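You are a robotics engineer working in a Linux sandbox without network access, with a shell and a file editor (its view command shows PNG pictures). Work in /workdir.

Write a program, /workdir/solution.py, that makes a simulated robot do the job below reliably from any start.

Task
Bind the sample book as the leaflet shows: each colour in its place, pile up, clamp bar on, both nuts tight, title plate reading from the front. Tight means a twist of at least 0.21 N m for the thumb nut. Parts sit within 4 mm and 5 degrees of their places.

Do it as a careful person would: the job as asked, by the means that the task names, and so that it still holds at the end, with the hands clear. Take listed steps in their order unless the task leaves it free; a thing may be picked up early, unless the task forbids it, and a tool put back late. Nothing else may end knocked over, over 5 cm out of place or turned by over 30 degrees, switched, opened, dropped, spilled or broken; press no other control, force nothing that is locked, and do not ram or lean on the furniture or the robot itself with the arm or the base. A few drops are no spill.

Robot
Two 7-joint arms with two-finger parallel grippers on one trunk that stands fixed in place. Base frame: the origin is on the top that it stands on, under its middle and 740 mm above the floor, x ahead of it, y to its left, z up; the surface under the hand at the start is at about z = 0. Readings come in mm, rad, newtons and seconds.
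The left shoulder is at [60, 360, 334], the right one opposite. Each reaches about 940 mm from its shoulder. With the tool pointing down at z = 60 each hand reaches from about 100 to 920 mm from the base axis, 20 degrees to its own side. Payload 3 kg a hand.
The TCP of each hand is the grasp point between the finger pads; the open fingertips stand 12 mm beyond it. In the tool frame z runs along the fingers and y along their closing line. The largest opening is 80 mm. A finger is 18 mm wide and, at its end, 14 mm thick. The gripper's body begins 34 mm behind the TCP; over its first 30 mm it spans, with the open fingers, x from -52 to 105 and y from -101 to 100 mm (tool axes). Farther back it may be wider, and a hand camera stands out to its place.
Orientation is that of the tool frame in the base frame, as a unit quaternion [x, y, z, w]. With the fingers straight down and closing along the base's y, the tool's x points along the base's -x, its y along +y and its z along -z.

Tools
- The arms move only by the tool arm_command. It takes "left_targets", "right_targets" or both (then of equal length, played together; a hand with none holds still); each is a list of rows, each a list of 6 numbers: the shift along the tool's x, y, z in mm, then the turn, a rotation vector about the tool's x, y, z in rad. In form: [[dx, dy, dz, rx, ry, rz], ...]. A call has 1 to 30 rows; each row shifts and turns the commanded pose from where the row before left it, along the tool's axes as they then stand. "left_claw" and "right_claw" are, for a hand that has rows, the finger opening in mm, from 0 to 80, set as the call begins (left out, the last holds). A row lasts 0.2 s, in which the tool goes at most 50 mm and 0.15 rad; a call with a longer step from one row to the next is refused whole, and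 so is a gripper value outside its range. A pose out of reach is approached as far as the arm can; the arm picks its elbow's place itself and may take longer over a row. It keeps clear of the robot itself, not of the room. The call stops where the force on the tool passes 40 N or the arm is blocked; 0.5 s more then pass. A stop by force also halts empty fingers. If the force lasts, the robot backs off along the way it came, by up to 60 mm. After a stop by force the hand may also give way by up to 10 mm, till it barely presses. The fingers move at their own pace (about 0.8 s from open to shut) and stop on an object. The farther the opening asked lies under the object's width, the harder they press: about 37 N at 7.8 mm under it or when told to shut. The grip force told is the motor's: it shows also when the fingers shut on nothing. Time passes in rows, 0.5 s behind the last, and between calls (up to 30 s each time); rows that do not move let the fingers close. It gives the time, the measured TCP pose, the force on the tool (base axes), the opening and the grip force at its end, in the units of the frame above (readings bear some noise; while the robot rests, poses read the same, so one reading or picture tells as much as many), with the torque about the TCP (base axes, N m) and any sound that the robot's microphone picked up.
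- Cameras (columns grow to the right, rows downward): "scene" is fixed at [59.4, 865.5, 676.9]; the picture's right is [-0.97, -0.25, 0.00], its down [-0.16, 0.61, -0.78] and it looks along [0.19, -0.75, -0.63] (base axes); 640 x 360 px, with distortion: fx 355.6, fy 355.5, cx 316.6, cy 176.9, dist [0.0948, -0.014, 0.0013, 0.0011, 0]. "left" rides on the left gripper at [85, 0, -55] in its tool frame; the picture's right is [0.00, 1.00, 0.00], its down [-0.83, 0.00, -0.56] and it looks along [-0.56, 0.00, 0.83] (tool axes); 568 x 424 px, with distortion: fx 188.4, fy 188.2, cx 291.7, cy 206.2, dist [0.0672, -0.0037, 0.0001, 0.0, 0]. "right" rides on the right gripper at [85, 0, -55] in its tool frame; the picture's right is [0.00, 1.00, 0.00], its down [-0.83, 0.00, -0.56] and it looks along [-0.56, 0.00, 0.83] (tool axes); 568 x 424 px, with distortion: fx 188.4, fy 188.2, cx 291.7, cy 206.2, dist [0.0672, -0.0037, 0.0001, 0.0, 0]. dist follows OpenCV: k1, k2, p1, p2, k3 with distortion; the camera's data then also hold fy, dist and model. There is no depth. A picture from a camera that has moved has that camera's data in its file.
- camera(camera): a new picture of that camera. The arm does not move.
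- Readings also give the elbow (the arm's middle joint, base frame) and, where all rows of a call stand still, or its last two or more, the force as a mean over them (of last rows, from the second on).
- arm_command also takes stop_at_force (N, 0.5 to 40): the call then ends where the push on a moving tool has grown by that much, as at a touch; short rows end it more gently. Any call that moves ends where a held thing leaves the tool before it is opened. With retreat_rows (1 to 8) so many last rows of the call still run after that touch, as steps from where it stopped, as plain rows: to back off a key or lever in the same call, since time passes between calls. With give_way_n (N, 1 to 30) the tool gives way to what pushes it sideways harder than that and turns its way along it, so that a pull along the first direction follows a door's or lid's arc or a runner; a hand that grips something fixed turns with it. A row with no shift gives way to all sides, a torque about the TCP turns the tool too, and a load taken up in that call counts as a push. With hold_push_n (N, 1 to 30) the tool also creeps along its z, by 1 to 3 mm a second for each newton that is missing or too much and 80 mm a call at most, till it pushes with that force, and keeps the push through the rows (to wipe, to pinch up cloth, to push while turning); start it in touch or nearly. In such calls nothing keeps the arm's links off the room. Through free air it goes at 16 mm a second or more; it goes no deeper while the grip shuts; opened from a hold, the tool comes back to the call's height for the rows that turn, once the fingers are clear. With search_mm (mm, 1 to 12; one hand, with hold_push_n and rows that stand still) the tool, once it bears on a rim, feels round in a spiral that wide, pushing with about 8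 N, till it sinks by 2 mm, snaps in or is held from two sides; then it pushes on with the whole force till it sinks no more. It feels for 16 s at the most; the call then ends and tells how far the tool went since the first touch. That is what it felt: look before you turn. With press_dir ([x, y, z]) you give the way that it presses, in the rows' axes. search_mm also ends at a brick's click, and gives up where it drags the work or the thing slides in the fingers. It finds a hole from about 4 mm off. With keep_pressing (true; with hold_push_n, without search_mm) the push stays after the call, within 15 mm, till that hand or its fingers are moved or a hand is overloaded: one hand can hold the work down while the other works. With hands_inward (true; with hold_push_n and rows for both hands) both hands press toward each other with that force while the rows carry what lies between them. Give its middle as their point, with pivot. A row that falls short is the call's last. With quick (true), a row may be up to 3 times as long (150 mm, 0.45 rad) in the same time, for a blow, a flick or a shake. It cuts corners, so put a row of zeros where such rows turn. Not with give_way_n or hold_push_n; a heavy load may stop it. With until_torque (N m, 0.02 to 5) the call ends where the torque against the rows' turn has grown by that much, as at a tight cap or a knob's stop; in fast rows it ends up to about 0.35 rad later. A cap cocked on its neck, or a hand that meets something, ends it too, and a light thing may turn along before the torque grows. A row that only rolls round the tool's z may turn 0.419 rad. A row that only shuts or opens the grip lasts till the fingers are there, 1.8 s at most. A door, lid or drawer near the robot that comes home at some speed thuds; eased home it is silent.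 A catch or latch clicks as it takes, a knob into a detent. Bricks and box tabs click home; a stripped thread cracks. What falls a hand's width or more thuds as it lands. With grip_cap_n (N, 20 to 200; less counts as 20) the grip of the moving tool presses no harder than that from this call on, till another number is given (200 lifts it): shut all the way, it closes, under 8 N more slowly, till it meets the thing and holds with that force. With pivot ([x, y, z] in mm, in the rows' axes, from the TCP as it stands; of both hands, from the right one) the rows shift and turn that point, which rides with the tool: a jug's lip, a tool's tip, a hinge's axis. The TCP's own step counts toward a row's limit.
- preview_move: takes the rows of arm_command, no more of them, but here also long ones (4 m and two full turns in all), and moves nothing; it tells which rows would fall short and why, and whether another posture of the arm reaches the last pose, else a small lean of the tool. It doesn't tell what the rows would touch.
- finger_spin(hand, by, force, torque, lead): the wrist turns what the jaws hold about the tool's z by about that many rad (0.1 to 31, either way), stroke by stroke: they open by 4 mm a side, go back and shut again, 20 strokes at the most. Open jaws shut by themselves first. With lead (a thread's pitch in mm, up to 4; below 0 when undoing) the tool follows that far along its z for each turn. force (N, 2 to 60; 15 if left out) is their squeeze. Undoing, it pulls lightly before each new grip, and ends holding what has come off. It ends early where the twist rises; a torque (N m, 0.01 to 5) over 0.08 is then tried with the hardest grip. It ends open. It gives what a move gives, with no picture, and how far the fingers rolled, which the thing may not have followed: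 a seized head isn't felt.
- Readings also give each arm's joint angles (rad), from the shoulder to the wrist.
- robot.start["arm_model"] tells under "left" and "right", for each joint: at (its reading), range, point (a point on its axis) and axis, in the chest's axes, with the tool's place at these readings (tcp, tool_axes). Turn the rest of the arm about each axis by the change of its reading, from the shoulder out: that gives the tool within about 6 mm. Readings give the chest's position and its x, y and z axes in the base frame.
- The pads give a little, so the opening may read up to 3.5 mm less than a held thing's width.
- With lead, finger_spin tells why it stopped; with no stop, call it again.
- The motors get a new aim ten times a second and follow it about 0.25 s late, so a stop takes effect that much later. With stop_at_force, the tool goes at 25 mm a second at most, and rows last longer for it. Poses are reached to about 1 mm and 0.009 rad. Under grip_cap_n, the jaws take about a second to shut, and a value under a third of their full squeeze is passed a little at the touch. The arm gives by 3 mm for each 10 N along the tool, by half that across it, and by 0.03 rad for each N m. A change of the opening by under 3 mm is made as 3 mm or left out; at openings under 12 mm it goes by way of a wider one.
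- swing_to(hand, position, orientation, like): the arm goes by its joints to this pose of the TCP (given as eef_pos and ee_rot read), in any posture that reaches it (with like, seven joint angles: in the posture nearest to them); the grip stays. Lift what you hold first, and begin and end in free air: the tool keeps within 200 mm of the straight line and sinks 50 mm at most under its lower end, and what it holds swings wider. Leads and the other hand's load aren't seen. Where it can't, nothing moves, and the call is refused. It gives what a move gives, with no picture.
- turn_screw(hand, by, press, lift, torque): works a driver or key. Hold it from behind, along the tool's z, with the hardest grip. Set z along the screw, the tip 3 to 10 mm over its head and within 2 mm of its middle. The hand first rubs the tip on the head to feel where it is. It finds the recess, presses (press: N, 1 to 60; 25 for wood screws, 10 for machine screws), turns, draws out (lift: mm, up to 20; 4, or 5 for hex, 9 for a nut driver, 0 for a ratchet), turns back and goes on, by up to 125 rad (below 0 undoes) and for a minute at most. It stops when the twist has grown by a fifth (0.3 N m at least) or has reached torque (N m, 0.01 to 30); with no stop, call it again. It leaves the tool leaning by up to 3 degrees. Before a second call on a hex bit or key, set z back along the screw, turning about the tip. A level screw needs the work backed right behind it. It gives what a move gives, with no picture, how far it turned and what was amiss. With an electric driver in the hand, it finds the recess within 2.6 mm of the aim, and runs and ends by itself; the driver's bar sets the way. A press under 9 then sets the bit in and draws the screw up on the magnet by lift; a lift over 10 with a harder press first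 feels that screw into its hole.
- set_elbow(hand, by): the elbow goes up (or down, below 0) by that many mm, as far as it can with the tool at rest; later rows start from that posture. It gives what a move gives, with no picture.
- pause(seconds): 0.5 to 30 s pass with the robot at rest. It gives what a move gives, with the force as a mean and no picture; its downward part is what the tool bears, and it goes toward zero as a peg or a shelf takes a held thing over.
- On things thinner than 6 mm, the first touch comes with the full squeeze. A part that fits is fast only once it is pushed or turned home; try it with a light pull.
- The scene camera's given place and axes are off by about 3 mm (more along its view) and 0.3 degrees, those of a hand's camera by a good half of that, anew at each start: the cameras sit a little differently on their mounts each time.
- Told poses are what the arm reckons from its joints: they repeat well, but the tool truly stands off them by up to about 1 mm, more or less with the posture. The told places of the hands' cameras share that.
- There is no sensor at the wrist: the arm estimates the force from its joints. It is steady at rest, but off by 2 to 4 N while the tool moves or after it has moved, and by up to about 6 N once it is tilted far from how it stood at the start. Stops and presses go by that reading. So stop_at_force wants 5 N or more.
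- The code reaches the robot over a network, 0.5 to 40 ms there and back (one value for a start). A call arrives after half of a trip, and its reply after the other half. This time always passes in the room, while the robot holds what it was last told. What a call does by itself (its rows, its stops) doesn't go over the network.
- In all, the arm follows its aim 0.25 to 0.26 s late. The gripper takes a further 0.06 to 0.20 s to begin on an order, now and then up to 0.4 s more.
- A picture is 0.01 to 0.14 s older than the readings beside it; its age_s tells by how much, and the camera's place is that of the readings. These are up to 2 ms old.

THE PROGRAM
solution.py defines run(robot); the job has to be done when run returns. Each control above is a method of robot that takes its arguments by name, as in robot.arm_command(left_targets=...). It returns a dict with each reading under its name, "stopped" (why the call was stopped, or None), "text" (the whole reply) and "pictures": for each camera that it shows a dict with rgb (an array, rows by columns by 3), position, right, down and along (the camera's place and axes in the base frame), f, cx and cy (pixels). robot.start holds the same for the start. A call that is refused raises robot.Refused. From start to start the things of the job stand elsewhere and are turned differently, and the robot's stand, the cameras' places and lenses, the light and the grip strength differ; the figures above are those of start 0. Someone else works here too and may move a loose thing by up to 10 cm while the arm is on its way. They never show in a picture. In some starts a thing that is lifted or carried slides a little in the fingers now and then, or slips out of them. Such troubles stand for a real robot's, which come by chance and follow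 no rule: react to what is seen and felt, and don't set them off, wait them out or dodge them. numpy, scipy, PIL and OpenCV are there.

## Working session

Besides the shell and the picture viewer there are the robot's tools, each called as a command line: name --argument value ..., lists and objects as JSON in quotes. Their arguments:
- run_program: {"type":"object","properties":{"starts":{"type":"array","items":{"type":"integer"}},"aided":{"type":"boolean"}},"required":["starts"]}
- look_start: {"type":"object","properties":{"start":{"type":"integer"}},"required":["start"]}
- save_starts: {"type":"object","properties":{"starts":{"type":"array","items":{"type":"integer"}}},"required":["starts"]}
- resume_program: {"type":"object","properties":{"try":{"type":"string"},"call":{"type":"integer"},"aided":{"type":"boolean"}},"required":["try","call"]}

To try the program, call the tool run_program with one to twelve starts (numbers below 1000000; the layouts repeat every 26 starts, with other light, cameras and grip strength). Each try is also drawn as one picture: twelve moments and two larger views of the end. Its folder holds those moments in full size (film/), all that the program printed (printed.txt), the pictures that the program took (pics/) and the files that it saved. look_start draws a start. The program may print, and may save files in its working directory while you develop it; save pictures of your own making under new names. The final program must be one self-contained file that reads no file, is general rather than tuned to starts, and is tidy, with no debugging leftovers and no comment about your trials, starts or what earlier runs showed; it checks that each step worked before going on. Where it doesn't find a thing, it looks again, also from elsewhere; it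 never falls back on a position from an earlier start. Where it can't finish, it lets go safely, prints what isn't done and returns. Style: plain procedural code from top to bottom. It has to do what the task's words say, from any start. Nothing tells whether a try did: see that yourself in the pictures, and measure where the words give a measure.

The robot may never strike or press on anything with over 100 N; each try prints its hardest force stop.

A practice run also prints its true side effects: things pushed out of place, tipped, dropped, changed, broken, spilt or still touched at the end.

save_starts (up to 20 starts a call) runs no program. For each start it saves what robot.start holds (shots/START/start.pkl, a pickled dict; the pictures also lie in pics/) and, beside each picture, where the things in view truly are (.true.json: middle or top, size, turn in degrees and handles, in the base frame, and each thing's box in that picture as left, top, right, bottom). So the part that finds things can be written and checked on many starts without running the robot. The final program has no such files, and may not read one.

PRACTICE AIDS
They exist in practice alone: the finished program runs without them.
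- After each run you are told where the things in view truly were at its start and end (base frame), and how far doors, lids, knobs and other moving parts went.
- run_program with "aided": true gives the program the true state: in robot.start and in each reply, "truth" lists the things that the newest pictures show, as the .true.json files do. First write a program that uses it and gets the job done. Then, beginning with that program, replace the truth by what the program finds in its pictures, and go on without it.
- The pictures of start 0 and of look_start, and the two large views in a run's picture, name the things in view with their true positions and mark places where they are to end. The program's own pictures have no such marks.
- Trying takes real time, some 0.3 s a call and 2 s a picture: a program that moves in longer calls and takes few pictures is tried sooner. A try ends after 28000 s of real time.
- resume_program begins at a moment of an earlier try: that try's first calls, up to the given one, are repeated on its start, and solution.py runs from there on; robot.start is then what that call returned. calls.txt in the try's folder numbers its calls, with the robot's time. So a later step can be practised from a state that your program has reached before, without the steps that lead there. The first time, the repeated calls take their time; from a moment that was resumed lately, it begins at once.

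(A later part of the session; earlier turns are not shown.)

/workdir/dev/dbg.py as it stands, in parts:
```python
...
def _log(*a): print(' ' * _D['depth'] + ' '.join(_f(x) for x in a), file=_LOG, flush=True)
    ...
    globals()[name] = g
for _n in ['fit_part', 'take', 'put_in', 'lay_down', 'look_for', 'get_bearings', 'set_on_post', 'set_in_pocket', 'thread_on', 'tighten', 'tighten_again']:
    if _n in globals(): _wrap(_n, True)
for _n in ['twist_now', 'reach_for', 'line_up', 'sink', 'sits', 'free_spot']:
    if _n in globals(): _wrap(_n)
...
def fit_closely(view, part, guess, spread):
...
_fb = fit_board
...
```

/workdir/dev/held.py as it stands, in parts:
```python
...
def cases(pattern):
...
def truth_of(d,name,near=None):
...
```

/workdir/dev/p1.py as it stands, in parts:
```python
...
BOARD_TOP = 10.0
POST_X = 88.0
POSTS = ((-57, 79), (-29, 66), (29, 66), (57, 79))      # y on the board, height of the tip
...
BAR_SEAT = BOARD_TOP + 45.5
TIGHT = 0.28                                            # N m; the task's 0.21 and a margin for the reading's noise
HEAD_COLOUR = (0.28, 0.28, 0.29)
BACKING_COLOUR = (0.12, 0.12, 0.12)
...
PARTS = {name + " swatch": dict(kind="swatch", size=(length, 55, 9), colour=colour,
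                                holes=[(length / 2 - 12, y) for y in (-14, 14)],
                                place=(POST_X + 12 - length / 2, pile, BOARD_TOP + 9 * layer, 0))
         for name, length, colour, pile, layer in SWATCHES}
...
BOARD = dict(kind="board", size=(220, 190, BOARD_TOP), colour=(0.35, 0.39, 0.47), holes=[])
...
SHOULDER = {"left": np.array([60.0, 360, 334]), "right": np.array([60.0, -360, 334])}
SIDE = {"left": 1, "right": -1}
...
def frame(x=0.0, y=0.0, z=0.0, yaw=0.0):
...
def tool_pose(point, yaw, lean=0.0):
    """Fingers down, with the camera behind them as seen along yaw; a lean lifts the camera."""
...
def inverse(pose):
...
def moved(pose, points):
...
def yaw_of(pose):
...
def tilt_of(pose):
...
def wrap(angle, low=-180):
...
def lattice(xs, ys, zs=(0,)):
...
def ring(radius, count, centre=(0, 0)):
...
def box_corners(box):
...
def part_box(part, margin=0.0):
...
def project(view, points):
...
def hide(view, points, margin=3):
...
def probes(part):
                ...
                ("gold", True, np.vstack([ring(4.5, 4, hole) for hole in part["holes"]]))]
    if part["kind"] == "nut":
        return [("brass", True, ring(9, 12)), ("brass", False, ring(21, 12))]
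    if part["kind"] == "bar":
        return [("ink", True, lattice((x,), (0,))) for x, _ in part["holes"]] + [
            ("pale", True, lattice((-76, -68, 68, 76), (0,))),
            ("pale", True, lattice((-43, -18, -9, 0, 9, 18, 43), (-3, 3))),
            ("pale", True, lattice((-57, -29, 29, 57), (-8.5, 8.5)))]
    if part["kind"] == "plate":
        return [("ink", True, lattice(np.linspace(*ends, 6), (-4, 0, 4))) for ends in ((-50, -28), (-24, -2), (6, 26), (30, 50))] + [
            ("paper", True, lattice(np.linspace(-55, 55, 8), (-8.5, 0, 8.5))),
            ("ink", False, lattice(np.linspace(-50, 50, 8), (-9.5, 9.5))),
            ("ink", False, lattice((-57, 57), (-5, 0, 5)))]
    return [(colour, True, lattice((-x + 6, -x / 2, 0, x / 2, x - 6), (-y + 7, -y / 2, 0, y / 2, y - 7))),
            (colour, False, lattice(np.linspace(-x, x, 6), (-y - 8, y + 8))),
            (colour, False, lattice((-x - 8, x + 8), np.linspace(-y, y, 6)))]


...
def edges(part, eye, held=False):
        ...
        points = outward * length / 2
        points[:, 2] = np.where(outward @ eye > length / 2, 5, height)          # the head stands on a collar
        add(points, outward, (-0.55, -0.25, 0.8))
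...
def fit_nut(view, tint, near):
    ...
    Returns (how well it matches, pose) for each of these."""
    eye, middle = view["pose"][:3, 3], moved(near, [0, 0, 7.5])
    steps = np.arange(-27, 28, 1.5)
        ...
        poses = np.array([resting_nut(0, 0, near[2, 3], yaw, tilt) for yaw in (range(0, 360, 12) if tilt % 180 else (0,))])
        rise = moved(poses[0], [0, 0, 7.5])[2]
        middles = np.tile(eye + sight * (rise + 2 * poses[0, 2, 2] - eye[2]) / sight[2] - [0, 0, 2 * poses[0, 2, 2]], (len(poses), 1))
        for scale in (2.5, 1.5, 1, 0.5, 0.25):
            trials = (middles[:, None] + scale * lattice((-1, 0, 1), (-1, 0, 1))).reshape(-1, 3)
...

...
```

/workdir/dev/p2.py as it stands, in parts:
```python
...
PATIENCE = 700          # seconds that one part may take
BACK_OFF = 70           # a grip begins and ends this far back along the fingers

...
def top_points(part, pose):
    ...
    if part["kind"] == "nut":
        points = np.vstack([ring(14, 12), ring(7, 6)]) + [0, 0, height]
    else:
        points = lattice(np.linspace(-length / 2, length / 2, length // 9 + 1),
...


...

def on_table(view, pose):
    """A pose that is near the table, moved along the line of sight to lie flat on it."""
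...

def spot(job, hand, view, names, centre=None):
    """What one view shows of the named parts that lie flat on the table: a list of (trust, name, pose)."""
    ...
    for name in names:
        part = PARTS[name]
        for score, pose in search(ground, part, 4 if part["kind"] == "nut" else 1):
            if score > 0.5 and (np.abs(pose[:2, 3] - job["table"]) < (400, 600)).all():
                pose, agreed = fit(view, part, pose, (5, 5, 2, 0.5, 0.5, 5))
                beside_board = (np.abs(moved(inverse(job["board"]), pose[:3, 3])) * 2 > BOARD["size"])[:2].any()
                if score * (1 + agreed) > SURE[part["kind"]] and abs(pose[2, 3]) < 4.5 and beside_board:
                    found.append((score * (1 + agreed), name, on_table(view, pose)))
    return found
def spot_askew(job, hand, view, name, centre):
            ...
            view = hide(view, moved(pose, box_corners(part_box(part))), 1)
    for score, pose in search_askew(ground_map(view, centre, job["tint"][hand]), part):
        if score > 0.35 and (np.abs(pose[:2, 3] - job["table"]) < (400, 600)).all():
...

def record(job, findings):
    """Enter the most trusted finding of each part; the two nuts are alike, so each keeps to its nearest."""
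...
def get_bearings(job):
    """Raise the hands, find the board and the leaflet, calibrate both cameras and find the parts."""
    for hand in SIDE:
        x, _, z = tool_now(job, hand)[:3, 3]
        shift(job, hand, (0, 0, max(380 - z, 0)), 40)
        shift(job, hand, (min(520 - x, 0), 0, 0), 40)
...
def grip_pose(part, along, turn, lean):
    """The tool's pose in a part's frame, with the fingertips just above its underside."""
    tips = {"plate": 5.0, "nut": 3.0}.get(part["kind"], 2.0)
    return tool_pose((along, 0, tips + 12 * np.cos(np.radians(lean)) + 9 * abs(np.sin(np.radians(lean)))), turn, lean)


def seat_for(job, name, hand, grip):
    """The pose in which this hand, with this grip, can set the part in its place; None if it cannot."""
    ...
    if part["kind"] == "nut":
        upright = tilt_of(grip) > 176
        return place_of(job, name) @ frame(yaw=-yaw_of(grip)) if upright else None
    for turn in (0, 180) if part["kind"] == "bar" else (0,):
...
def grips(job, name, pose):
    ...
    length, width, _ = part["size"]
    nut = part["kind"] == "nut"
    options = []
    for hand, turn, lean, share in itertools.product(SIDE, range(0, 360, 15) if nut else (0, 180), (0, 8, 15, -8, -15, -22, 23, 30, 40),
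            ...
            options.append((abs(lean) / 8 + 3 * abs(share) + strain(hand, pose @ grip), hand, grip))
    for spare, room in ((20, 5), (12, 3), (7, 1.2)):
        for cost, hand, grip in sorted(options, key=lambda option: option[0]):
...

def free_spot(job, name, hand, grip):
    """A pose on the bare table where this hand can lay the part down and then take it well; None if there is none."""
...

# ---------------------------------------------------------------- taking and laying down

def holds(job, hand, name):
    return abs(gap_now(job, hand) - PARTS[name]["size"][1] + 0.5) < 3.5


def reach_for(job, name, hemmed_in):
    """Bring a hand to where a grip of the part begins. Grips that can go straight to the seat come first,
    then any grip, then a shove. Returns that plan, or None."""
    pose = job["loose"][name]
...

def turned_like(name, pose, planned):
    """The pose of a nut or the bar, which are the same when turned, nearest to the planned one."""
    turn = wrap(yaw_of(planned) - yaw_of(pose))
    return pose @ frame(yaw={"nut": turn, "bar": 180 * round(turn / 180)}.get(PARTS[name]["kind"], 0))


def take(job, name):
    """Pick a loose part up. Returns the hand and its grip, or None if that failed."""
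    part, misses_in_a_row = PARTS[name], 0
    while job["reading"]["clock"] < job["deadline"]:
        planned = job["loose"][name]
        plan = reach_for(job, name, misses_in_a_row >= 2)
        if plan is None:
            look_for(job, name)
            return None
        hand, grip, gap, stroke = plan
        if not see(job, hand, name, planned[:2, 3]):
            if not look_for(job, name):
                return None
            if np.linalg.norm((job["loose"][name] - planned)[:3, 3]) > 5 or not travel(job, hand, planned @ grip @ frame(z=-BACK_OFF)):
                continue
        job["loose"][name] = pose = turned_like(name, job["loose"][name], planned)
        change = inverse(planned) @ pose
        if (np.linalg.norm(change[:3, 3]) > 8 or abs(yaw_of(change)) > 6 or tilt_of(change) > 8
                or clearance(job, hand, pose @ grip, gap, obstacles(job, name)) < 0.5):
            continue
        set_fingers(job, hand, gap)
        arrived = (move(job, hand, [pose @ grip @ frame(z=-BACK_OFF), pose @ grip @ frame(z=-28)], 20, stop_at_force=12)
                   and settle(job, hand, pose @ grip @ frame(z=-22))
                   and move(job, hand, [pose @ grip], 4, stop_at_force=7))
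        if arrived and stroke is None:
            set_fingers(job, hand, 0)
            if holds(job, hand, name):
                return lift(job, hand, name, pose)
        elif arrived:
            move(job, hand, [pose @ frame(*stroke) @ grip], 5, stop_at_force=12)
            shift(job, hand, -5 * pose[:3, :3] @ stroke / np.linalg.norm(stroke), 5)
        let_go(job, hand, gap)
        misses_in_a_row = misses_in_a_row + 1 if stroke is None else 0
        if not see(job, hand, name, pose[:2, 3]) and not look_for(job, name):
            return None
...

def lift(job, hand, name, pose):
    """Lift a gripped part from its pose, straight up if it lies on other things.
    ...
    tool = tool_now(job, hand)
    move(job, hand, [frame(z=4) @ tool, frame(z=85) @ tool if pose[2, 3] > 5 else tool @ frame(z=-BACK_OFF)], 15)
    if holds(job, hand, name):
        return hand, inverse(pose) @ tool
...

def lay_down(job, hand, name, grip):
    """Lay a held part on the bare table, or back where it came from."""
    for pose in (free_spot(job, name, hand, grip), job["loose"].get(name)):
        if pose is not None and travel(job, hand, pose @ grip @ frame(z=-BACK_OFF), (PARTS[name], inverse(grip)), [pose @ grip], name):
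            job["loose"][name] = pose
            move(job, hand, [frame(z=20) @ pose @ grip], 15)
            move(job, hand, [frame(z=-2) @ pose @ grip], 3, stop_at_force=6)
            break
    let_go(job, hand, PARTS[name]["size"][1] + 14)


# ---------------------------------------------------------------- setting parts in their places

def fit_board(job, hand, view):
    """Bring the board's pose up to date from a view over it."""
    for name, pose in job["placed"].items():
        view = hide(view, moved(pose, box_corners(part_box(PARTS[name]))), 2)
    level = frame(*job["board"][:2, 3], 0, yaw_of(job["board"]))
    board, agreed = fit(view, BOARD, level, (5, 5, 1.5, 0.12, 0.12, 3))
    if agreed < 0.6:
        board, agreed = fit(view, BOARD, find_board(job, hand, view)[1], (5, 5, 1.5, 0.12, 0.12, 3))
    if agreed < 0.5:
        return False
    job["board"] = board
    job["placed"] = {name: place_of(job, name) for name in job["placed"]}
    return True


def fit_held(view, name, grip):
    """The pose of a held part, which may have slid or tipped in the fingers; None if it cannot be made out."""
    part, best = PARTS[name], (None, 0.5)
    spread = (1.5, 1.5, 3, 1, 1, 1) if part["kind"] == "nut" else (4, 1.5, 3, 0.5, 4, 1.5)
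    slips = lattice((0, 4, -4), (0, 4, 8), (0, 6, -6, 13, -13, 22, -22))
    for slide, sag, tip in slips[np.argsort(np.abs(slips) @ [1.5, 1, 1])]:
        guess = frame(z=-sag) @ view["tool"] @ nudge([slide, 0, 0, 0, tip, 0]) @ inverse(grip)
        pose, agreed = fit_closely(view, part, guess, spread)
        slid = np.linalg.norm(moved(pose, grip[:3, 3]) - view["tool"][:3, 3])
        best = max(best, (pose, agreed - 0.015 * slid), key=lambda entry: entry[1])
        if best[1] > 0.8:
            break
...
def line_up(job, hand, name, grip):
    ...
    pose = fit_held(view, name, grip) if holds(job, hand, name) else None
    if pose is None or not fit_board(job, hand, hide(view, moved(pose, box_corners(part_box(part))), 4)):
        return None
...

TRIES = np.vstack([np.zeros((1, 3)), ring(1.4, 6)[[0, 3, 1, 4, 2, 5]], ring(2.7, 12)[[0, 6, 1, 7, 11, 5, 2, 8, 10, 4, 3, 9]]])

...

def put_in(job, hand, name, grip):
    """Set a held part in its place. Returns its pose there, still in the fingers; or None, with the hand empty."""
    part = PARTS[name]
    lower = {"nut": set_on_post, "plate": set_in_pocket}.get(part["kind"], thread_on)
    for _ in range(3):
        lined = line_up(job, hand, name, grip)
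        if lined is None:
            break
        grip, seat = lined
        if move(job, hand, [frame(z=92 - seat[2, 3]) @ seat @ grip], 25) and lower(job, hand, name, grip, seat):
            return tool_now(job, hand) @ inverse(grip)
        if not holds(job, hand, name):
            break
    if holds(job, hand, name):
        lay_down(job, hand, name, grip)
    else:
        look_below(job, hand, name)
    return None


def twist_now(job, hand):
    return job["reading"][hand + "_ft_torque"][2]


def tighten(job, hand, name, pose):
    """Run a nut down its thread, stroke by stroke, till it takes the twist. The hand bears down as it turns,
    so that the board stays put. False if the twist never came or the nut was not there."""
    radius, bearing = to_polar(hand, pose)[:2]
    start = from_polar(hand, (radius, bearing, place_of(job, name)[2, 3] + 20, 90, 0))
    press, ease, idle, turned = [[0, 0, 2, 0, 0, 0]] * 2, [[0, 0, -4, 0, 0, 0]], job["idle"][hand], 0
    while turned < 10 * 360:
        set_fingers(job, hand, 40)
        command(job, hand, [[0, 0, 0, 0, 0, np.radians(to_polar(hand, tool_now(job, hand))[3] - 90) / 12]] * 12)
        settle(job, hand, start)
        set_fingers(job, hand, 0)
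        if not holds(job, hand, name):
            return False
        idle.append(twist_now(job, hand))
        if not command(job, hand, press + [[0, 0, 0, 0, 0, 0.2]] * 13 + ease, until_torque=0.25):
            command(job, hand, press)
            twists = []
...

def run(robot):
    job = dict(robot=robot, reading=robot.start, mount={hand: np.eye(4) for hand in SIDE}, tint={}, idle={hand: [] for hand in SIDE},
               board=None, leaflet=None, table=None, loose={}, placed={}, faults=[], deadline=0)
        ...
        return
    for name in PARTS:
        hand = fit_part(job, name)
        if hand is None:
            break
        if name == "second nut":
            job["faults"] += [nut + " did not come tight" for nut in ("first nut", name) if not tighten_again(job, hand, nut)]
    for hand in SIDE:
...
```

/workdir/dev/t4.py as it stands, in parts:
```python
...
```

```bash
cd /workdir/dev; python3 - <<'EOF'
s=open('p1.py').read()
def rep(a,b,cnt=1):
    global s
    assert s.count(a)>=1,a
    s=s.replace(a,b) if cnt==0 else s.replace(a,b,cnt)
rep('POST_X = 88.0','POST_X = 87.6')
rep('''TIGHT = 0.28                                            # N m; the task's 0.21 and a margin for the reading's noise
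''','''TIGHT = 0.21                                            # N m
NUT_MIDDLE, NUT_HEAD = (0, 0, 7.5), (0, 0, 10.5)        # the head is 9 thick and stands on a collar
''')
rep('points[:, 2] = np.where(outward @ eye > length / 2, 5, height)          # the head stands on a collar','points[:, 2] = np.where(outward @ eye > length / 2, 6, height)')
rep('''    return [(colour, True, lattice((-x + 6, -x / 2, 0, x / 2, x - 6), (-y + 7, -y / 2, 0, y / 2, y - 7))),
''','''    margins = [lattice(np.linspace(6 - x, x - 6, 8), (8 - y, y - 8)), lattice((6 - x, 24 - x), np.linspace(-50, 50, 4))]
    return [(colour, True, np.vstack(margins)),
''')
rep('moved(near, [0, 0, 7.5])','moved(near, NUT_MIDDLE)')
rep('''        rise = moved(poses[0], [0, 0, 7.5])[2]
        middles = np.tile(eye + sight * (rise + 2 * poses[0, 2, 2] - eye[2]) / sight[2] - [0, 0, 2 * poses[0, 2, 2]], (len(poses), 1))
''','''        middles = np.tile(eye + sight * (moved(poses[0], NUT_MIDDLE)[2] - eye[2]) / sight[2], (len(poses), 1))
''')
open('p1.py','w').write(s)

s=open('p2.py').read()
rep('''        points = np.vstack([ring(14, 12), ring(7, 6)]) + [0, 0, height]
''','''        points = np.vstack([ring(14, 12) + [0, 0, height], ring(14, 12) + [0, 0, 6], ring(6, 6)])
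''')
# ---- looking
rep('''def spot(job, hand, view, names, centre=None):''','''def perches(job, view, nut):
    """The upright poses on the table or on the book in which a nut shows where this one does."""
    eye, middle = view["pose"][:3, 3], moved(nut, NUT_MIDDLE)
    tops = np.vstack([top_points(BOARD, job["board"])] + [top_points(PARTS[name], pose) for name, pose in job["placed"].items()])
    poses, gaps = [], []
    for floor in range(70):
        x, y, _ = eye + (middle - eye) * (eye[2] - floor - 7.5) / (eye[2] - middle[2])
        poses.append(frame(x, y, floor))
        gaps.append(abs(floor - tops[np.hypot(tops[:, 0] - x, tops[:, 1] - y) < 7, 2].max(initial=0)))
    return [pose for pose, gap in zip(poses, gaps) if gap <= max(min(gaps), 0.5)]


def spot_nuts(job, hand, view, ground, name):
    """Nuts in a view, whichever way up they lie. Where that is in doubt, upright and as last seen count for more."""
    found = []
    for score, guess in search(ground, PARTS[name], 4):
        for near in perches(job, view, guess) if score > 0.3 and on_this_table(job, guess) else ():
            for agreed, pose in fit_nut(view, job["tint"][hand], near):
                as_before = any(np.linalg.norm((last - pose)[:3, 3]) < 12 and abs(tilt_of(last) - tilt_of(pose)) < 10
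                                for last in job["loose"].values())
                if agreed > 0.65:
                    found.append((1 + agreed + 0.02 * (tilt_of(pose) < 1) + 0.05 * as_before, name, pose))
    return found


def spot(job, hand, view, names, centre=None):''')
rep('''def on_table(view, pose):''','''def on_this_table(job, pose):
    return (np.abs(pose[:2, 3] - job["table"]) < (400, 600)).all()


def on_table(view, pose):''')
rep('''        part = PARTS[name]
        for score, pose in search(ground, part, 4 if part["kind"] == "nut" else 1):
            if score > 0.5 and (np.abs(pose[:2, 3] - job["table"]) < (400, 600)).all():
''','''        part = PARTS[name]
        if part["kind"] == "nut" and "clamp bar" in job["placed"]:      # no loose swatch is left to be taken for one
            found += spot_nuts(job, hand, view, ground, name)
            continue
        for score, pose in search(ground, part, 4 if part["kind"] == "nut" else 1):
            if score > 0.5 and on_this_table(job, pose):
''')
a=s.index('    for score, pose in search_askew(ground_map'); b=s.index('def record')
s=s[:a]+'''    ground = ground_map(view, centre, job["tint"][hand])
    for score, pose in search_askew(ground, part) + ([(0.7, job["loose"][name])] if name in job["loose"] else []):
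        if score > 0.35 and on_this_table(job, pose):
            pose, agreed = fit(view, part, pose, (10, 10, 12, 6, 6, 6), (8, 5, 3, 1.5, 1.5))
            if agreed > 0.55 and pose[2, 3] > -4 and tilt_of(pose) < 50:
                if part["kind"] == "nut":
                    pose = min(perches(job, view, pose), key=lambda near: abs(near[2, 3] - pose[2, 3]))
                level = pose[2, 3] < 3 and tilt_of(pose) < 4
                found.append((0.5 * score + 1.2 * agreed, name, on_table(view, pose) if level else pose))
    return found + (spot_nuts(job, hand, view, ground, name) if part["kind"] == "nut" else [])


'''+s[b:]
# ---- grips
rep('''def seat_for(job, name, hand, grip):''','''def nut_grip(pose, turn, lean):
    """The tool's pose in a nut's frame, over the middle of its head however it lies."""
    x, y, z = moved(pose, NUT_HEAD)
    floor = pose[2, 3] - resting_nut(0, 0, 0, 0, tilt_of(pose))[2, 3]
    height = max(z + 4.5, floor + grip_pose(PARTS["first nut"], 0, 0, lean)[2, 3])
    return inverse(pose) @ tool_pose((x, y, height), yaw_of(pose) + turn, lean)


def tilt_left(grip):
    """How far a part in this grip is still tipped when the hand leans as far as it may over the table."""
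    lean = wrap(np.degrees(np.arctan2(grip[2, 0], -grip[2, 2])), -170)
    return np.clip(lean, min(LEANS), max(LEANS)) - lean


def seat_for(job, name, hand, grip):''')
rep('''    tips = {"plate": 5.0, "nut": 3.0}.get(part["kind"], 2.0)
''','''    tips = 5.0 if part["kind"] == "plate" else 2.0
''')
rep('''        upright = tilt_of(grip) > 176
''','''        upright = tilt_of(grip) > 176 and job["loose"][name][2, 3] < 2      # only on the table is that told for sure
''')
rep('''BACK_OFF = 70  ''','''LEANS = (0, 8, 15, -8, -15, -22, 23, 30, 40, -26, 47)       # the last two only to turn a nut over
BACK_OFF = 70  ''')
a=s.index('    nut = part["kind"] == "nut"\n    options'); b=s.index('    for spare, room in ((20, 5)')
s=s[:a]+'''    if part["kind"] == "nut":
        turns = range(0, 360, 15 if abs(pose[2, 2]) > 0.99 else 180)
        ways = [(abs(lean) / 8, nut_grip(pose, turn, lean)) for turn in turns for lean in LEANS]
        ways = [(cost + abs(tilt_left(grip)) / 2, grip) for cost, grip in ways]
    else:
        ways = [(abs(lean) / 8 + 3 * abs(share), grip_pose(part, share * (length / 2 - 11), turn, lean))
                for turn, lean, share in itertools.product((0, 180), LEANS[:-2], np.linspace(-1, 1, 9))]
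    options = [(cost + strain(hand, pose @ grip), hand, grip) for hand in SIDE for cost, grip in ways
               if in_reach(hand, pose @ grip) and in_reach(hand, pose @ grip @ frame(z=-BACK_OFF))]
'''+s[b:]
a=s.index('def free_spot'); b=s.index('# ---------------------------------------------------------------- taking and laying')
s=s[:a]+'''def free_spots(job, name, hand, grip):
    """Poses on the bare table, the nearest first, where this hand can lay the part down and then take it well."""
    part, balls = PARTS[name], obstacles(job, name)
    here = tool_now(job, hand) @ inverse(grip)
    spots = [moved(frame(*SHOULDER[hand][:2], 0, bearing), [radius, 0, 0])
             for radius in range(330, 600, 35) for bearing in range(-75, 76, 6)]
    rest = resting_nut(0, 0, 0, yaw_of(grip), tilt_left(grip)) @ frame(yaw=-yaw_of(grip)) if part["kind"] == "nut" else frame()
    level = grip_pose(part, 0, yaw_of(grip), 0)
    for x, y, _ in sorted(spots, key=lambda point: np.linalg.norm(point[:2] - here[:2, 3])):
        for turn in (0, 45, -45, 90, -90, 180) if abs(y - job["table"][1]) < 500 else ():
            pose = frame(x, y, 0, yaw_of(tool_now(job, hand)) - yaw_of(grip) + turn)
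            if distance_to_boxes(pose, [(*part_box(part)[:5], 90)], balls) > 28 and all(
                    in_reach(hand, tool, -10) and clearance(job, hand, tool, 80, balls) > 6
                    for each in (rest @ grip, level) for tool in (pose @ each, pose @ each @ frame(z=-BACK_OFF))):
                yield pose @ rest


'''+s[b:]
open('p2.py','w').write(s)
EOF
cat held.py | head -40
```

```text
"""collect held pictures + check pictures from runs: (run, n, name, grip)"""
import re,glob,pickle,sys
from t4 import *
import p1
exec(open('p2.py').read())
def parse_pose(s):
    m=re.match(r'\[(\S+) (\S+) (\S+) y(\S+) t(\S+)\]',s);x,y,z,a,t=map(float,m.groups());return tool_pose((x,y,z),a,t)
def cases(pattern):
    out=[]
    for run in sorted(glob.glob('../runs/'+pattern)):
        L=open(run+'/log.txt').read().split('\n');name=grip=None
        for i,l in enumerate(L):
            m=re.match(r' *>put_in (\w+) (.*) (\[.*\]) #',l)
            if m: name,grip=m.group(2),parse_pose(m.group(3));first=True
            if re.match(r' *put_in ->',l): name=None
            m=re.match(r' *pic (\d+)',l)
            if m and name and first: out.append((run.split('/')[-1],int(m.group(1)),name,grip));first=False
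    return out
def truth_of(d,name,near=None):
    ts=[t for t in d['truth'] or [] if t['name']==name or 'nut' in name and 'nut' in t['name']]
    if near is not None: ts.sort(key=lambda t:np.linalg.norm(np.array(t['centre'])-near))
    return ts[0] if ts else None
if __name__=='__main__':
  E=[]
  for run,n,name,grip in cases(sys.argv[1]):
    v,d=lv(run,n);part=PARTS[name];nom=v['tool']@inverse(grip)
    t=truth_of(d,name,nom[:3,3]);tb=truth_of(d,'sample board')
    if t is None or tb is None: continue
    job=dict(d['job']);pose=fit_held(v,name,grip)
    if pose is None: print(run,n,name,'NONE');continue
    fit_board(job,d['hand'],hide(v,moved(pose,box_corners(part_box(part))),4))
    c=np.array([0,0,part['size'][2]/2]);eb=job['board'][:3,3]-np.array([*tb['centre'][:2],0])
    en=moved(nom,c)-t['centre'];ef=moved(pose,c)-t['centre']
    print(run[-2:],n,name[:6].ljust(6),'g%4.0f %4.0f %3.0f'%(grip[0,3],yaw_of(grip),to_polar('left',grip)[4]),'nom',np.round(en,1),'fit',np.round(ef,1),'board',np.round(eb,1),'rel',np.round(ef-eb,1)[:2],'tilt %.1f'%tilt_of(pose))
    if 'swatch' in name and abs(ef[0])<8: E.append([*en,*ef,*eb,*(ef-eb),*(en-eb)])
  E=np.array(E);print(np.round(E.mean(0),2).reshape(-1,3),np.round(E.std(0),2).reshape(-1,3))
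```

```bash
cd /workdir/dev; python3 - <<'EOF'
s=open('p2.py').read()
def rep(a,b):
    global s
    assert s.count(a)==1,(s.count(a),a)
    s=s.replace(a,b)
def between(a,b,new):
    global s
    i=s.index(a); j=s.index(b,i)
    s=s[:i]+new+s[j:]
between('def holds(','def reach_for','''def holds(job, hand, name):
    """Whether the fingers stand as far apart as this part is wide; a nut may be held any way round."""
    width = PARTS[name]["size"][1]
    return (8 if PARTS[name]["kind"] == "nut" else width - 4) < gap_now(job, hand) < width + 3


''')
between('def turned_like(','def lift(','''def turned_like(name, pose, planned):
    """The pose of a nut or the bar, which are the same when turned, nearest to the planned one."""
    if PARTS[name]["kind"] == "nut" and pose[:3, 2] @ planned[:3, 2] > 0.96:
        return frame(*moved(pose, NUT_MIDDLE) - moved(planned, NUT_MIDDLE)) @ planned
    if PARTS[name]["kind"] == "bar":
        return pose @ frame(yaw=180 * round(wrap(yaw_of(planned) - yaw_of(pose)) / 180))
    return pose


def in_place(job, name, pose):
    """Whether a part at this pose is in its place. For a nut it is enough to be on its post."""
    off = inverse(place_of(job, name)) @ turned_like(name, pose, place_of(job, name))
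    if PARTS[name]["kind"] == "nut":
        return np.linalg.norm(off[:3, 3]) < 10
    return np.linalg.norm(off[:3, 3]) < (3 if PARTS[name]["kind"] == "plate" else 4.5) and tilt_of(off) < 3.5 and abs(yaw_of(off)) < 4


def upside_down(job, hand, tool, gap):
    """Pinch a nut near its top before the tool goes down to grip it: is the thin collar there?"""
    move(job, hand, [tool @ frame(z=-8.5)], 4, stop_at_force=7)
    set_fingers(job, hand, 0)
    collar = 8 < gap_now(job, hand) < 18
    set_fingers(job, hand, gap)
    return collar


def take(job, name):
    """Pick a loose part up. Returns the hand and its grip, or None if that failed."""
    misses_in_a_row = 0
    while job["reading"]["clock"] < job["deadline"] and not in_place(job, name, job["loose"][name]):
        planned = job["loose"][name]
        plan = reach_for(job, name, misses_in_a_row >= 2)
        if plan is None:
            look_for(job, name)
            return None
        hand, grip, gap, stroke = plan
        if not see(job, hand, name, planned[:2, 3]):
            if not look_for(job, name):
                return None
            park(job, other(hand))
            if np.linalg.norm((job["loose"][name] - planned)[:3, 3]) > 5 or not travel(job, hand, planned @ grip @ frame(z=-BACK_OFF)):
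                continue
        job["loose"][name] = pose = turned_like(name, job["loose"][name], planned)
        change, tool = inverse(planned) @ pose, pose @ grip
        if (np.linalg.norm(change[:3, 3]) > 8 or abs(yaw_of(change)) > 6 or tilt_of(change) > 8 or in_place(job, name, pose)
                or clearance(job, hand, tool, gap, obstacles(job, name)) < 0.5):
            continue
        set_fingers(job, hand, gap)
        arrived = move(job, hand, [tool @ frame(z=-BACK_OFF), tool @ frame(z=-28)], 20, stop_at_force=12) and settle(job, hand, tool @ frame(z=-22))
        if (arrived and stroke is None and PARTS[name]["kind"] == "nut" and seat_for(job, name, hand, grip) is not None
                and upside_down(job, hand, tool, gap)):
            job["loose"][name] = resting_nut(*pose[:3, 3], 0, 180)
            let_go(job, hand, gap)
            continue
        arrived = arrived and move(job, hand, [tool], 4, stop_at_force=7)
        if arrived and stroke is None:
            set_fingers(job, hand, 0)
            if holds(job, hand, name):
                return lift(job, hand, name, pose)
        elif arrived:
            move(job, hand, [pose @ frame(*stroke) @ grip], 5, stop_at_force=12)
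            shift(job, hand, -5 * pose[:3, :3] @ stroke / np.linalg.norm(stroke), 5)
        let_go(job, hand, gap)
        misses_in_a_row = misses_in_a_row + 1 if stroke is None else 0
        if not see(job, hand, name, pose[:2, 3]) and not look_for(job, name):
            return None
    return None


''')
rep('''    move(job, hand, [frame(z=4) @ tool, frame(z=85) @ tool if pose[2, 3] > 5 else tool @ frame(z=-BACK_OFF)], 15)
''','''    on_top = moved(pose, [0, 0, PARTS[name]["size"][2] / 2])[2] > 14
    move(job, hand, [frame(z=4) @ tool, frame(z=85) @ tool if on_top else tool @ frame(z=-BACK_OFF)], 15)
''')
between('def lay_down(','def fit_held','''def lay_down(job, hand, name, grip):
    """Lay a held part on the bare table, or back where it came from, and see how it lies."""
    for pose in [*itertools.islice(free_spots(job, name, hand, grip), 12), job["loose"][name]]:
        if travel(job, hand, pose @ grip @ frame(z=-BACK_OFF), (PARTS[name], inverse(grip)), [pose @ grip], name):
            move(job, hand, [frame(z=20) @ pose @ grip], 15)
            move(job, hand, [frame(z=-2) @ pose @ grip], 3, stop_at_force=6)
        if pose is job["loose"][name] or tool_now(job, hand)[2, 3] < (pose @ grip)[2, 3] + 10 or not holds(job, hand, name):
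            break
    job["loose"][name] = pose = tool_now(job, hand) @ inverse(grip)
    let_go(job, hand, PARTS[name]["size"][1] + 14)
    if not see(job, hand, name, pose[:2, 3]):
        look_for(job, name)


# ---------------------------------------------------------------- setting parts in their places

def fit_board(job, view, guess):
    """Bring the board's pose up to date from a view over it, beginning at a guess."""
    level = frame(*guess[:2, 3], 0, yaw_of(guess))
    for name in job["placed"]:
        view = hide(view, moved(level @ frame(*PARTS[name]["place"]), box_corners(part_box(PARTS[name]))), 2)
    board, agreed = fit(view, BOARD, level, (5, 5, 1.5, 0.12, 0.12, 3))
    if agreed < 0.55:
        return False
    job["board"] = board
    job["placed"] = {name: place_of(job, name) for name in job["placed"]}
    return True


def board_views(job, hand):
    """Views of the board from one side after another with an empty hand; each brings its pose up to date."""
    for yaw, height in ((0, 165), (-70, 165), (40, 165), (-30, 260)):
        if travel(job, hand, tool_pose((*job["board"][:2, 3], height), yaw * SIDE[hand])):
            view = look(job, hand)
            if fit_board(job, view, job["board"]) or fit_board(job, view, find_board(job, hand, view)[1]):
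                yield view


''')
rep('not fit_board(job, hand, hide(view, moved(pose, box_corners(part_box(part))), 4)):','not fit_board(job, hide(view, moved(pose, box_corners(part_box(part))), 4), job["board"]):')
between('def put_in(','def run(','''def put_in(job, hand, name, grip):
    """Set a held part in its place. Returns its pose there, still in the fingers; or None, with the hand empty."""
    lower = {"nut": set_on_post, "plate": set_in_pocket}.get(PARTS[name]["kind"], thread_on)
    needs_new_grip = seat_for(job, name, hand, grip) is None
    for _ in range(3):
        lined = line_up(job, hand, name, grip)
        if lined is None:
            break
        grip, seat = lined
        if move(job, hand, [frame(z=92 - seat[2, 3]) @ seat @ grip], 25) and lower(job, hand, name, grip, seat):
            return tool_now(job, hand) @ inverse(grip)
        if not holds(job, hand, name):
            break
    if not holds(job, hand, name):
        look_below(job, hand, name)
        return None
    lay_down(job, hand, name, grip)
    if not needs_new_grip:
        park(job, other(hand))
        next(board_views(job, hand), None)
    return None


def sits(job, hand, name):
    """Look, if need be from several sides, whether a part lies in its place."""
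    for view in board_views(job, hand):
        pose, agreed = fit_closely(view, PARTS[name], place_of(job, name), (3, 3, 1, 1, 1, 2))
        if agreed > 0.55 and in_place(job, name, pose):
            return True
    return False


# ---------------------------------------------------------------- tightening

def twist_now(job, hand):
    return job["reading"][hand + "_ft_torque"][2]


def stroke_start(hand, nut, above=0):
    """The tool round a nut on its post, with the wrist wound back."""
    return from_polar(hand, (*to_polar(hand, nut)[:2], BAR_SEAT + 30 + above, 95, 0))


def come_round(job, name):
    """Bring open fingers down round a nut that is on its post. Returns the hand, or None."""
    for hand in SIDE:
        park(job, other(hand))
        if travel(job, hand, stroke_start(hand, place_of(job, name), 40)):
            set_fingers(job, hand, 44)
            if shift(job, hand, (0, 0, -40), 5, stop_at_force=7):
                return hand
            let_go(job, hand, 44)
    return None


def draw_tight(job, hand, free):
    """Turn a nut on in small steps and read the twist, counted from free, which it reads while a nut runs freely.
    The readings are noisy, so they must pass the mark by more the fewer they are. A weak grip gives its most
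    twist as it climbs from the flats of the head, which forces the fingers apart; that counts without a margin."""
    twists, gaps = [], []
    for _ in range(26):
        command(job, hand, [[0, 0, 0, 0, 0, 0.04]])
        twists.append(twist_now(job, hand) - free)
        gaps.append(gap_now(job, hand))
        if any(np.mean(twists[-count:]) > TIGHT + 0.2 / np.sqrt(count) for count in range(3, len(twists) + 1)):
            return True
        lowest = np.argmin(gaps)
        if gaps[-1] > gaps[lowest] + 1.3 and len(twists) > lowest + 4 and np.convolve(twists[lowest:], np.ones(4) / 4, "valid").max() > TIGHT:
            return True
        if len(twists) > 6 and np.ptp(gaps) < 0.4 and np.mean(twists[-4:]) < 0.1:
            break
    return False


def tighten(job, hand, name, pose):
    """Run a nut down its thread, stroke by stroke, till it takes the twist. The hand bears down as it turns,
    so that the board stays put. False if the twist never came or the nut was not there."""
    start, free, turned = stroke_start(hand, pose), [], 0
    press, ease = [[0, 0, 2, 0, 0, 0]] * 2, [[0, 0, -4, 0, 0, 0]]
    while turned < 11 * 360:
        set_fingers(job, hand, 40)
        command(job, hand, [[0, 0, 0, 0, 0, np.radians(to_polar(hand, tool_now(job, hand))[3] - 95) / 12]] * 12)
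        settle(job, hand, start)
        set_fingers(job, hand, 0)
        if not holds(job, hand, name):
            return False
        if command(job, hand, press + [[0, 0, 0, 0, 0, 0.2]] * 12 + ease, until_torque=0.25):
            free.append(twist_now(job, hand))
        else:
            command(job, hand, [[0, 0, (tool_now(job, hand) - start)[2, 3] / 2 + 2, 0, 0, 0]] * 2)
            tight = draw_tight(job, hand, np.median(free) if free else 0.05)
            command(job, hand, ease)
            if tight:
                return True
        turned += max(95 - to_polar(hand, tool_now(job, hand))[3], 60)
    return False


# ---------------------------------------------------------------- the job

def fit_part(job, name):
    """Take one part, set it in its place and see that it is there, and tight if it is a nut."""
    nut = PARTS[name]["kind"] == "nut"
    job["deadline"] = job["reading"]["clock"] + PATIENCE
    while job["reading"]["clock"] < job["deadline"] and (name in job["loose"] or look_for(job, name)):
        if not in_place(job, name, job["loose"][name]):
            hand, grip = take(job, name) or (None, None)
            pose = hand and put_in(job, hand, name, grip)
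        elif nut:
            hand = come_round(job, name)
            pose = hand and place_of(job, name)
        else:
            return True
        if pose is None:
            continue
        job["loose"][name] = place_of(job, name)
        tight = nut and tighten(job, hand, name, pose)
        let_go(job, hand, PARTS[name]["size"][1] + 9)
        seen = sits(job, hand, name)
        if tight or seen and not nut:
            return True
        if seen:
            job["loose"][name] = place_of(job, name)
        elif not look_for(job, name) and not nut:
            job["faults"].append(name + " went in by touch, but is not seen in its place")
            return True
    return False


''')
between('    for name in PARTS:\n        hand = fit_part','    for hand in SIDE:\n        park(job, hand)\n    faults','''    for name in PARTS:
        if not fit_part(job, name):
            break
        job["loose"].pop(name, None)
        job["placed"][name] = place_of(job, name)
''')
rep(', idle={hand: [] for hand in SIDE}','')
rep('TRIES = np.vstack([np.zeros((1, 3)), ring(1.4, 6)[[0, 3, 1, 4, 2, 5]], ring(2.7, 12)[[0, 6, 1, 7, 11, 5, 2, 8, 10, 4, 3, 9]]])','TRIES = np.vstack([np.zeros((1, 3)), ring(1.4, 6)[[3, 0, 4, 1, 2, 5]], ring(2.7, 12)[[6, 0, 7, 1, 5, 11, 8, 2, 4, 10, 3, 9]]])')
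open('p2.py','w').write(s)
s=open('dbg.py').read()
rep("'tighten', 'tighten_again']","'tighten', 'come_round', 'draw_tight']")
rep("['twist_now', 'reach_for', 'line_up', 'sink', 'sits', 'free_spot']","['reach_for', 'line_up', 'sink', 'sits', 'upside_down']")
rep('''def fit_board(job, hand, view):
    r = _fb(job, hand, view)''','''def twist_now(job, hand):
    t = job['reading'][hand + '_ft_torque'][2]; _log('twist_now', hand, '->', '%.2f/%.1f' % (t, gap_now(job, hand))); return t
def fit_board(job, view, guess):
    r = _fb(job, view, guess)''')
open('dbg.py','w').write(s)
s=open('held.py').read()
rep("fit_board(job,d['hand'],hide(v,moved(pose,box_corners(part_box(part))),4))","ok=fit_board(job,hide(v,moved(pose,box_corners(part_box(part))),4),job['board'])")
rep("'tilt %.1f'%tilt_of(pose))","'tilt %.1f'%tilt_of(pose),'' if ok else 'NOBOARD')")
rep("    v,d=lv(run,n);part","    if len(sys.argv)>2 and sys.argv[2] not in name: continue\n    v,d=lv(run,n);part")
rep("if 'swatch' in name and","if (len(sys.argv)>2 or 'swatch' in name) and")
open('held.py','w').write(s)
EOF
export OMP_NUM_THREADS=1; python3 held.py '02[67]_*' nut
```

```text
52 557 first  g   0   75  -0 nom [0.7 1.5 0.2] fit [-1.1  0.7  0.9] board [ 1.4  0.5 -0.2] rel [-2.6  0.2] tilt 0.3 
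52 694 second g  -1   75  -0 nom [ 1.6 -0.1 -0.6] fit [-0.5  0.3  0.4] board [ 1.  -0.3  0.1] rel [-1.5  0.7] tilt 0.2 
53 579 first  g   1   75  -0 nom [ 0.1  1.  -0.7] fit [-4.3  0.7  1.1] board [-1.   0.5 -0.1] rel [-3.2  0.2] tilt 0.4 
53 733 second g   0  -75  -0 nom [ 0.2 -0.2 -0.3] fit [-2.7  0.5  0.7] board [-1.2  1.1  0. ] rel [-1.5 -0.6] tilt 1.1 
54 537 first  g   0   60  -0 nom [ 1.1  0.  -0.6] fit [-3.5  0.6  1.5] board [0.5 0.6 0.4] rel [-3.9 -0. ] tilt 0.1 
027_start57 521 first nut NONE
57 538 first  g  -1   75  -0 nom [ 0.1 -1.2 -1.2] fit [-1.7 -0.6  0.6] board [ 0.3 -1.1 -0.2] rel [-2.   0.5] tilt 0.3 
027_start57 680 second nut NONE
57 693 second g  -1  -90  -0 nom [-2.3  0.6  0.4] fit [-5.1 -0.5 -1.2] board [-0.2 -0.3 -0.1] rel [-4.9 -0.1] tilt 0.1 
58 569 first  g   0  -15  -0 nom [-2.5  0.5 -0.2] fit [-0.8  0.2 -4.8] board [ 0.7 -0.3 -0.2] rel [-1.4  0.6] tilt 0.9 
58 932 first  g   0   -0   0 nom [ 3.5  0.4 -1.1] fit [-2.3  0.7  0.8] board [0.6 0.5 0.1] rel [-3.   0.2] tilt 0.2 
027_start58 1195 second nut NONE
58 1210 second g  -0   90  -0 nom [-3.2 -1.1 -0.3] fit [ 0.6 -0.3 -6.1] board [ 0.2 -0.2  0.2] rel [ 0.4 -0.1] tilt 6.1 
63 400 first  g   0   -0  -0 nom [-0.1  0.7  0.1] fit [-3.9  0.2  2.4] board [-0.8  0.5  0.4] rel [-3.1 -0.3] tilt 0.3 
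67 431 first  g   0   15  -0 nom [-0.8 -1.   0.2] fit [-2.7  0.3  1.4] board [-0.6 -0.1  0.2] rel [-2.1  0.4] tilt 0.1 
67 613 second g   0   45  -0 nom [0.6 0.3 2.1] fit [-6.1  1.1  4.3] board [0.2 0.8 0.2] rel [-6.3  0.3] tilt 4.3 
68 417 first  g   1   15  -0 nom [1.4 0.3 0.1] fit [-2.   0.1  1.9] board [ 0.9  0.2 -0.1] rel [-2.9 -0.2] tilt 0.7 
68 659 second g  -1   30  -0 nom [ 0.9 -0.6 -0. ] fit [-2.9  0.2  2.1] board [0.2 0.2 0.1] rel [-3.1 -0. ] tilt 0.7 
69 636 first  g  -0   15  -0 nom [0.5 0.1 0.1] fit [-2.9  0.4  2. ] board [-0.   0.7  0. ] rel [-2.9 -0.3] tilt 0.7 
69 1034 second g   0  -60  -0 nom [-0.2 -0.4 -0.5] fit [-3.2  1.   1.6] board [-0.3  0.6  0. ] rel [-2.9  0.4] tilt 0.9 
027_start73 485 first nut NONE
73 505 first  g  -1  -30  -0 nom [-1.6 -0.9 10.7] fit [-2.5 -1.3  1.6] board [ 0.4 -0.9  0. ] rel [-2.9 -0.5] tilt 12.7 
73 710 second g   0   45   0 nom [-0.   0.3 -0.3] fit [-6.3 -0.6  3.9] board [0.3 0.  0.2] rel [-6.5 -0.6] tilt 4.0 
74 483 first  g  -0   30   0 nom [-0.9 -0.8 -0. ] fit [-4.4 -0.8  2.2] board [-0.4 -0.9 -0. ] rel [-3.9  0.1] tilt 0.3 
027_start74 652 second nut NONE
027_start74 753 second nut NONE
027_start74 776 second nut NONE
027_start74 796 second nut NONE
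75 606 first  g  -0   15   0 nom [-0.2 -0.1 -0.1] fit [ 3.2  1.6 -2.1] board [0.1 1.  0.1] rel [3.2 0.5] tilt 0.7 
75 904 first  g   1   45  -0 nom [0.  0.8 6.5] fit [-5.6  1.7  4. ] board [  12.1 -100.     0.1] rel [-17.7 101.6] tilt 12.8 NOBOARD
75 950 first  g  -0   75  -0 nom [ 1.1 -0.5  0. ] fit [-1.   1.1  0.4] board [-73.9  21.    0.1] rel [ 72.9 -19.9] tilt 5.6 NOBOARD
75 972 first  g   1  150  -0 nom [4.  0.1 8.8] fit [-1.3  0.8  0.5] board [41.1 99.   0.1] rel [-42.4 -98.2] tilt 7.2 NOBOARD
75 994 first  g  -0 -135  -0 nom [ 6.  -0.2  2.6] fit [-0.5  1.4  0.1] board [1.201e+02 4.100e+01 1.000e-01] rel [-120.6  -39.6] tilt 7.0 NOBOARD
75 1023 first  g  -1  105  -1 nom [ 2.3 -0.1  4.6] fit [ 1.2  0.8 -0.7] board [89.1 77.   0.1] rel [-87.9 -76.3] tilt 12.3 NOBOARD
[[ 0.47 -0.03  1.17]
 [-2.4   0.39  0.76]
 [ 7.32  5.43  0.05]
 [-9.72 -5.04  0.71]
 [-6.85 -5.46  1.12]] [[ 1.94  0.66  3.01]
 [ 2.22  0.73  2.3 ]
 [32.97 32.28  0.15]
 [32.51 32.28  2.27]
 [31.93 32.4   3.01]]
```

```bash
cd /workdir/dev; export OMP_NUM_THREADS=1; cat > t23.py <<'EOF'
from held import *
ims=[];S=[]
for run,n,name,grip in cases('02[67]_*'):
    if 'nut' not in name: continue
    v,d=lv(run,n);part=PARTS[name];nom=v['tool']@inverse(grip);t=truth_of(d,name,nom[:3,3])
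    if t is None or t['tilt']>4 or np.linalg.norm(moved(nom,NUT_MIDDLE)-t['centre'])>7: continue
    S.append((run,n,name,grip,v,t,d))
    u=project(v,moved(nom,NUT_MIDDLE)[None])[0].round().astype(int); k=3
    im=cv2.resize(d['pic']['rgb'],None,fx=k,fy=k,interpolation=cv2.INTER_CUBIC)
    m=edges(part,moved(inverse(nom),v['pose'][:3,3]),True); draw(im,v,moved(nom,m[:,:3]),k=k)
    x=im[(u[1]-45)*k:(u[1]+45)*k,(u[0]-45)*k:(u[0]+45)*k].copy(); cv2.putText(x,'%s/%d %s'%(run[-2:],n,(moved(nom,NUT_MIDDLE)-t['centre']).round(1)),(2,12),0,.45,(255,0,0),1); ims.append(x)
pickle.dump(S,open('cache/heldnuts.pkl','wb'))
vis.save('a.png',vis.tile(ims[:15],5))
EOF
python3 t23.py
```

```text
(no output)
```

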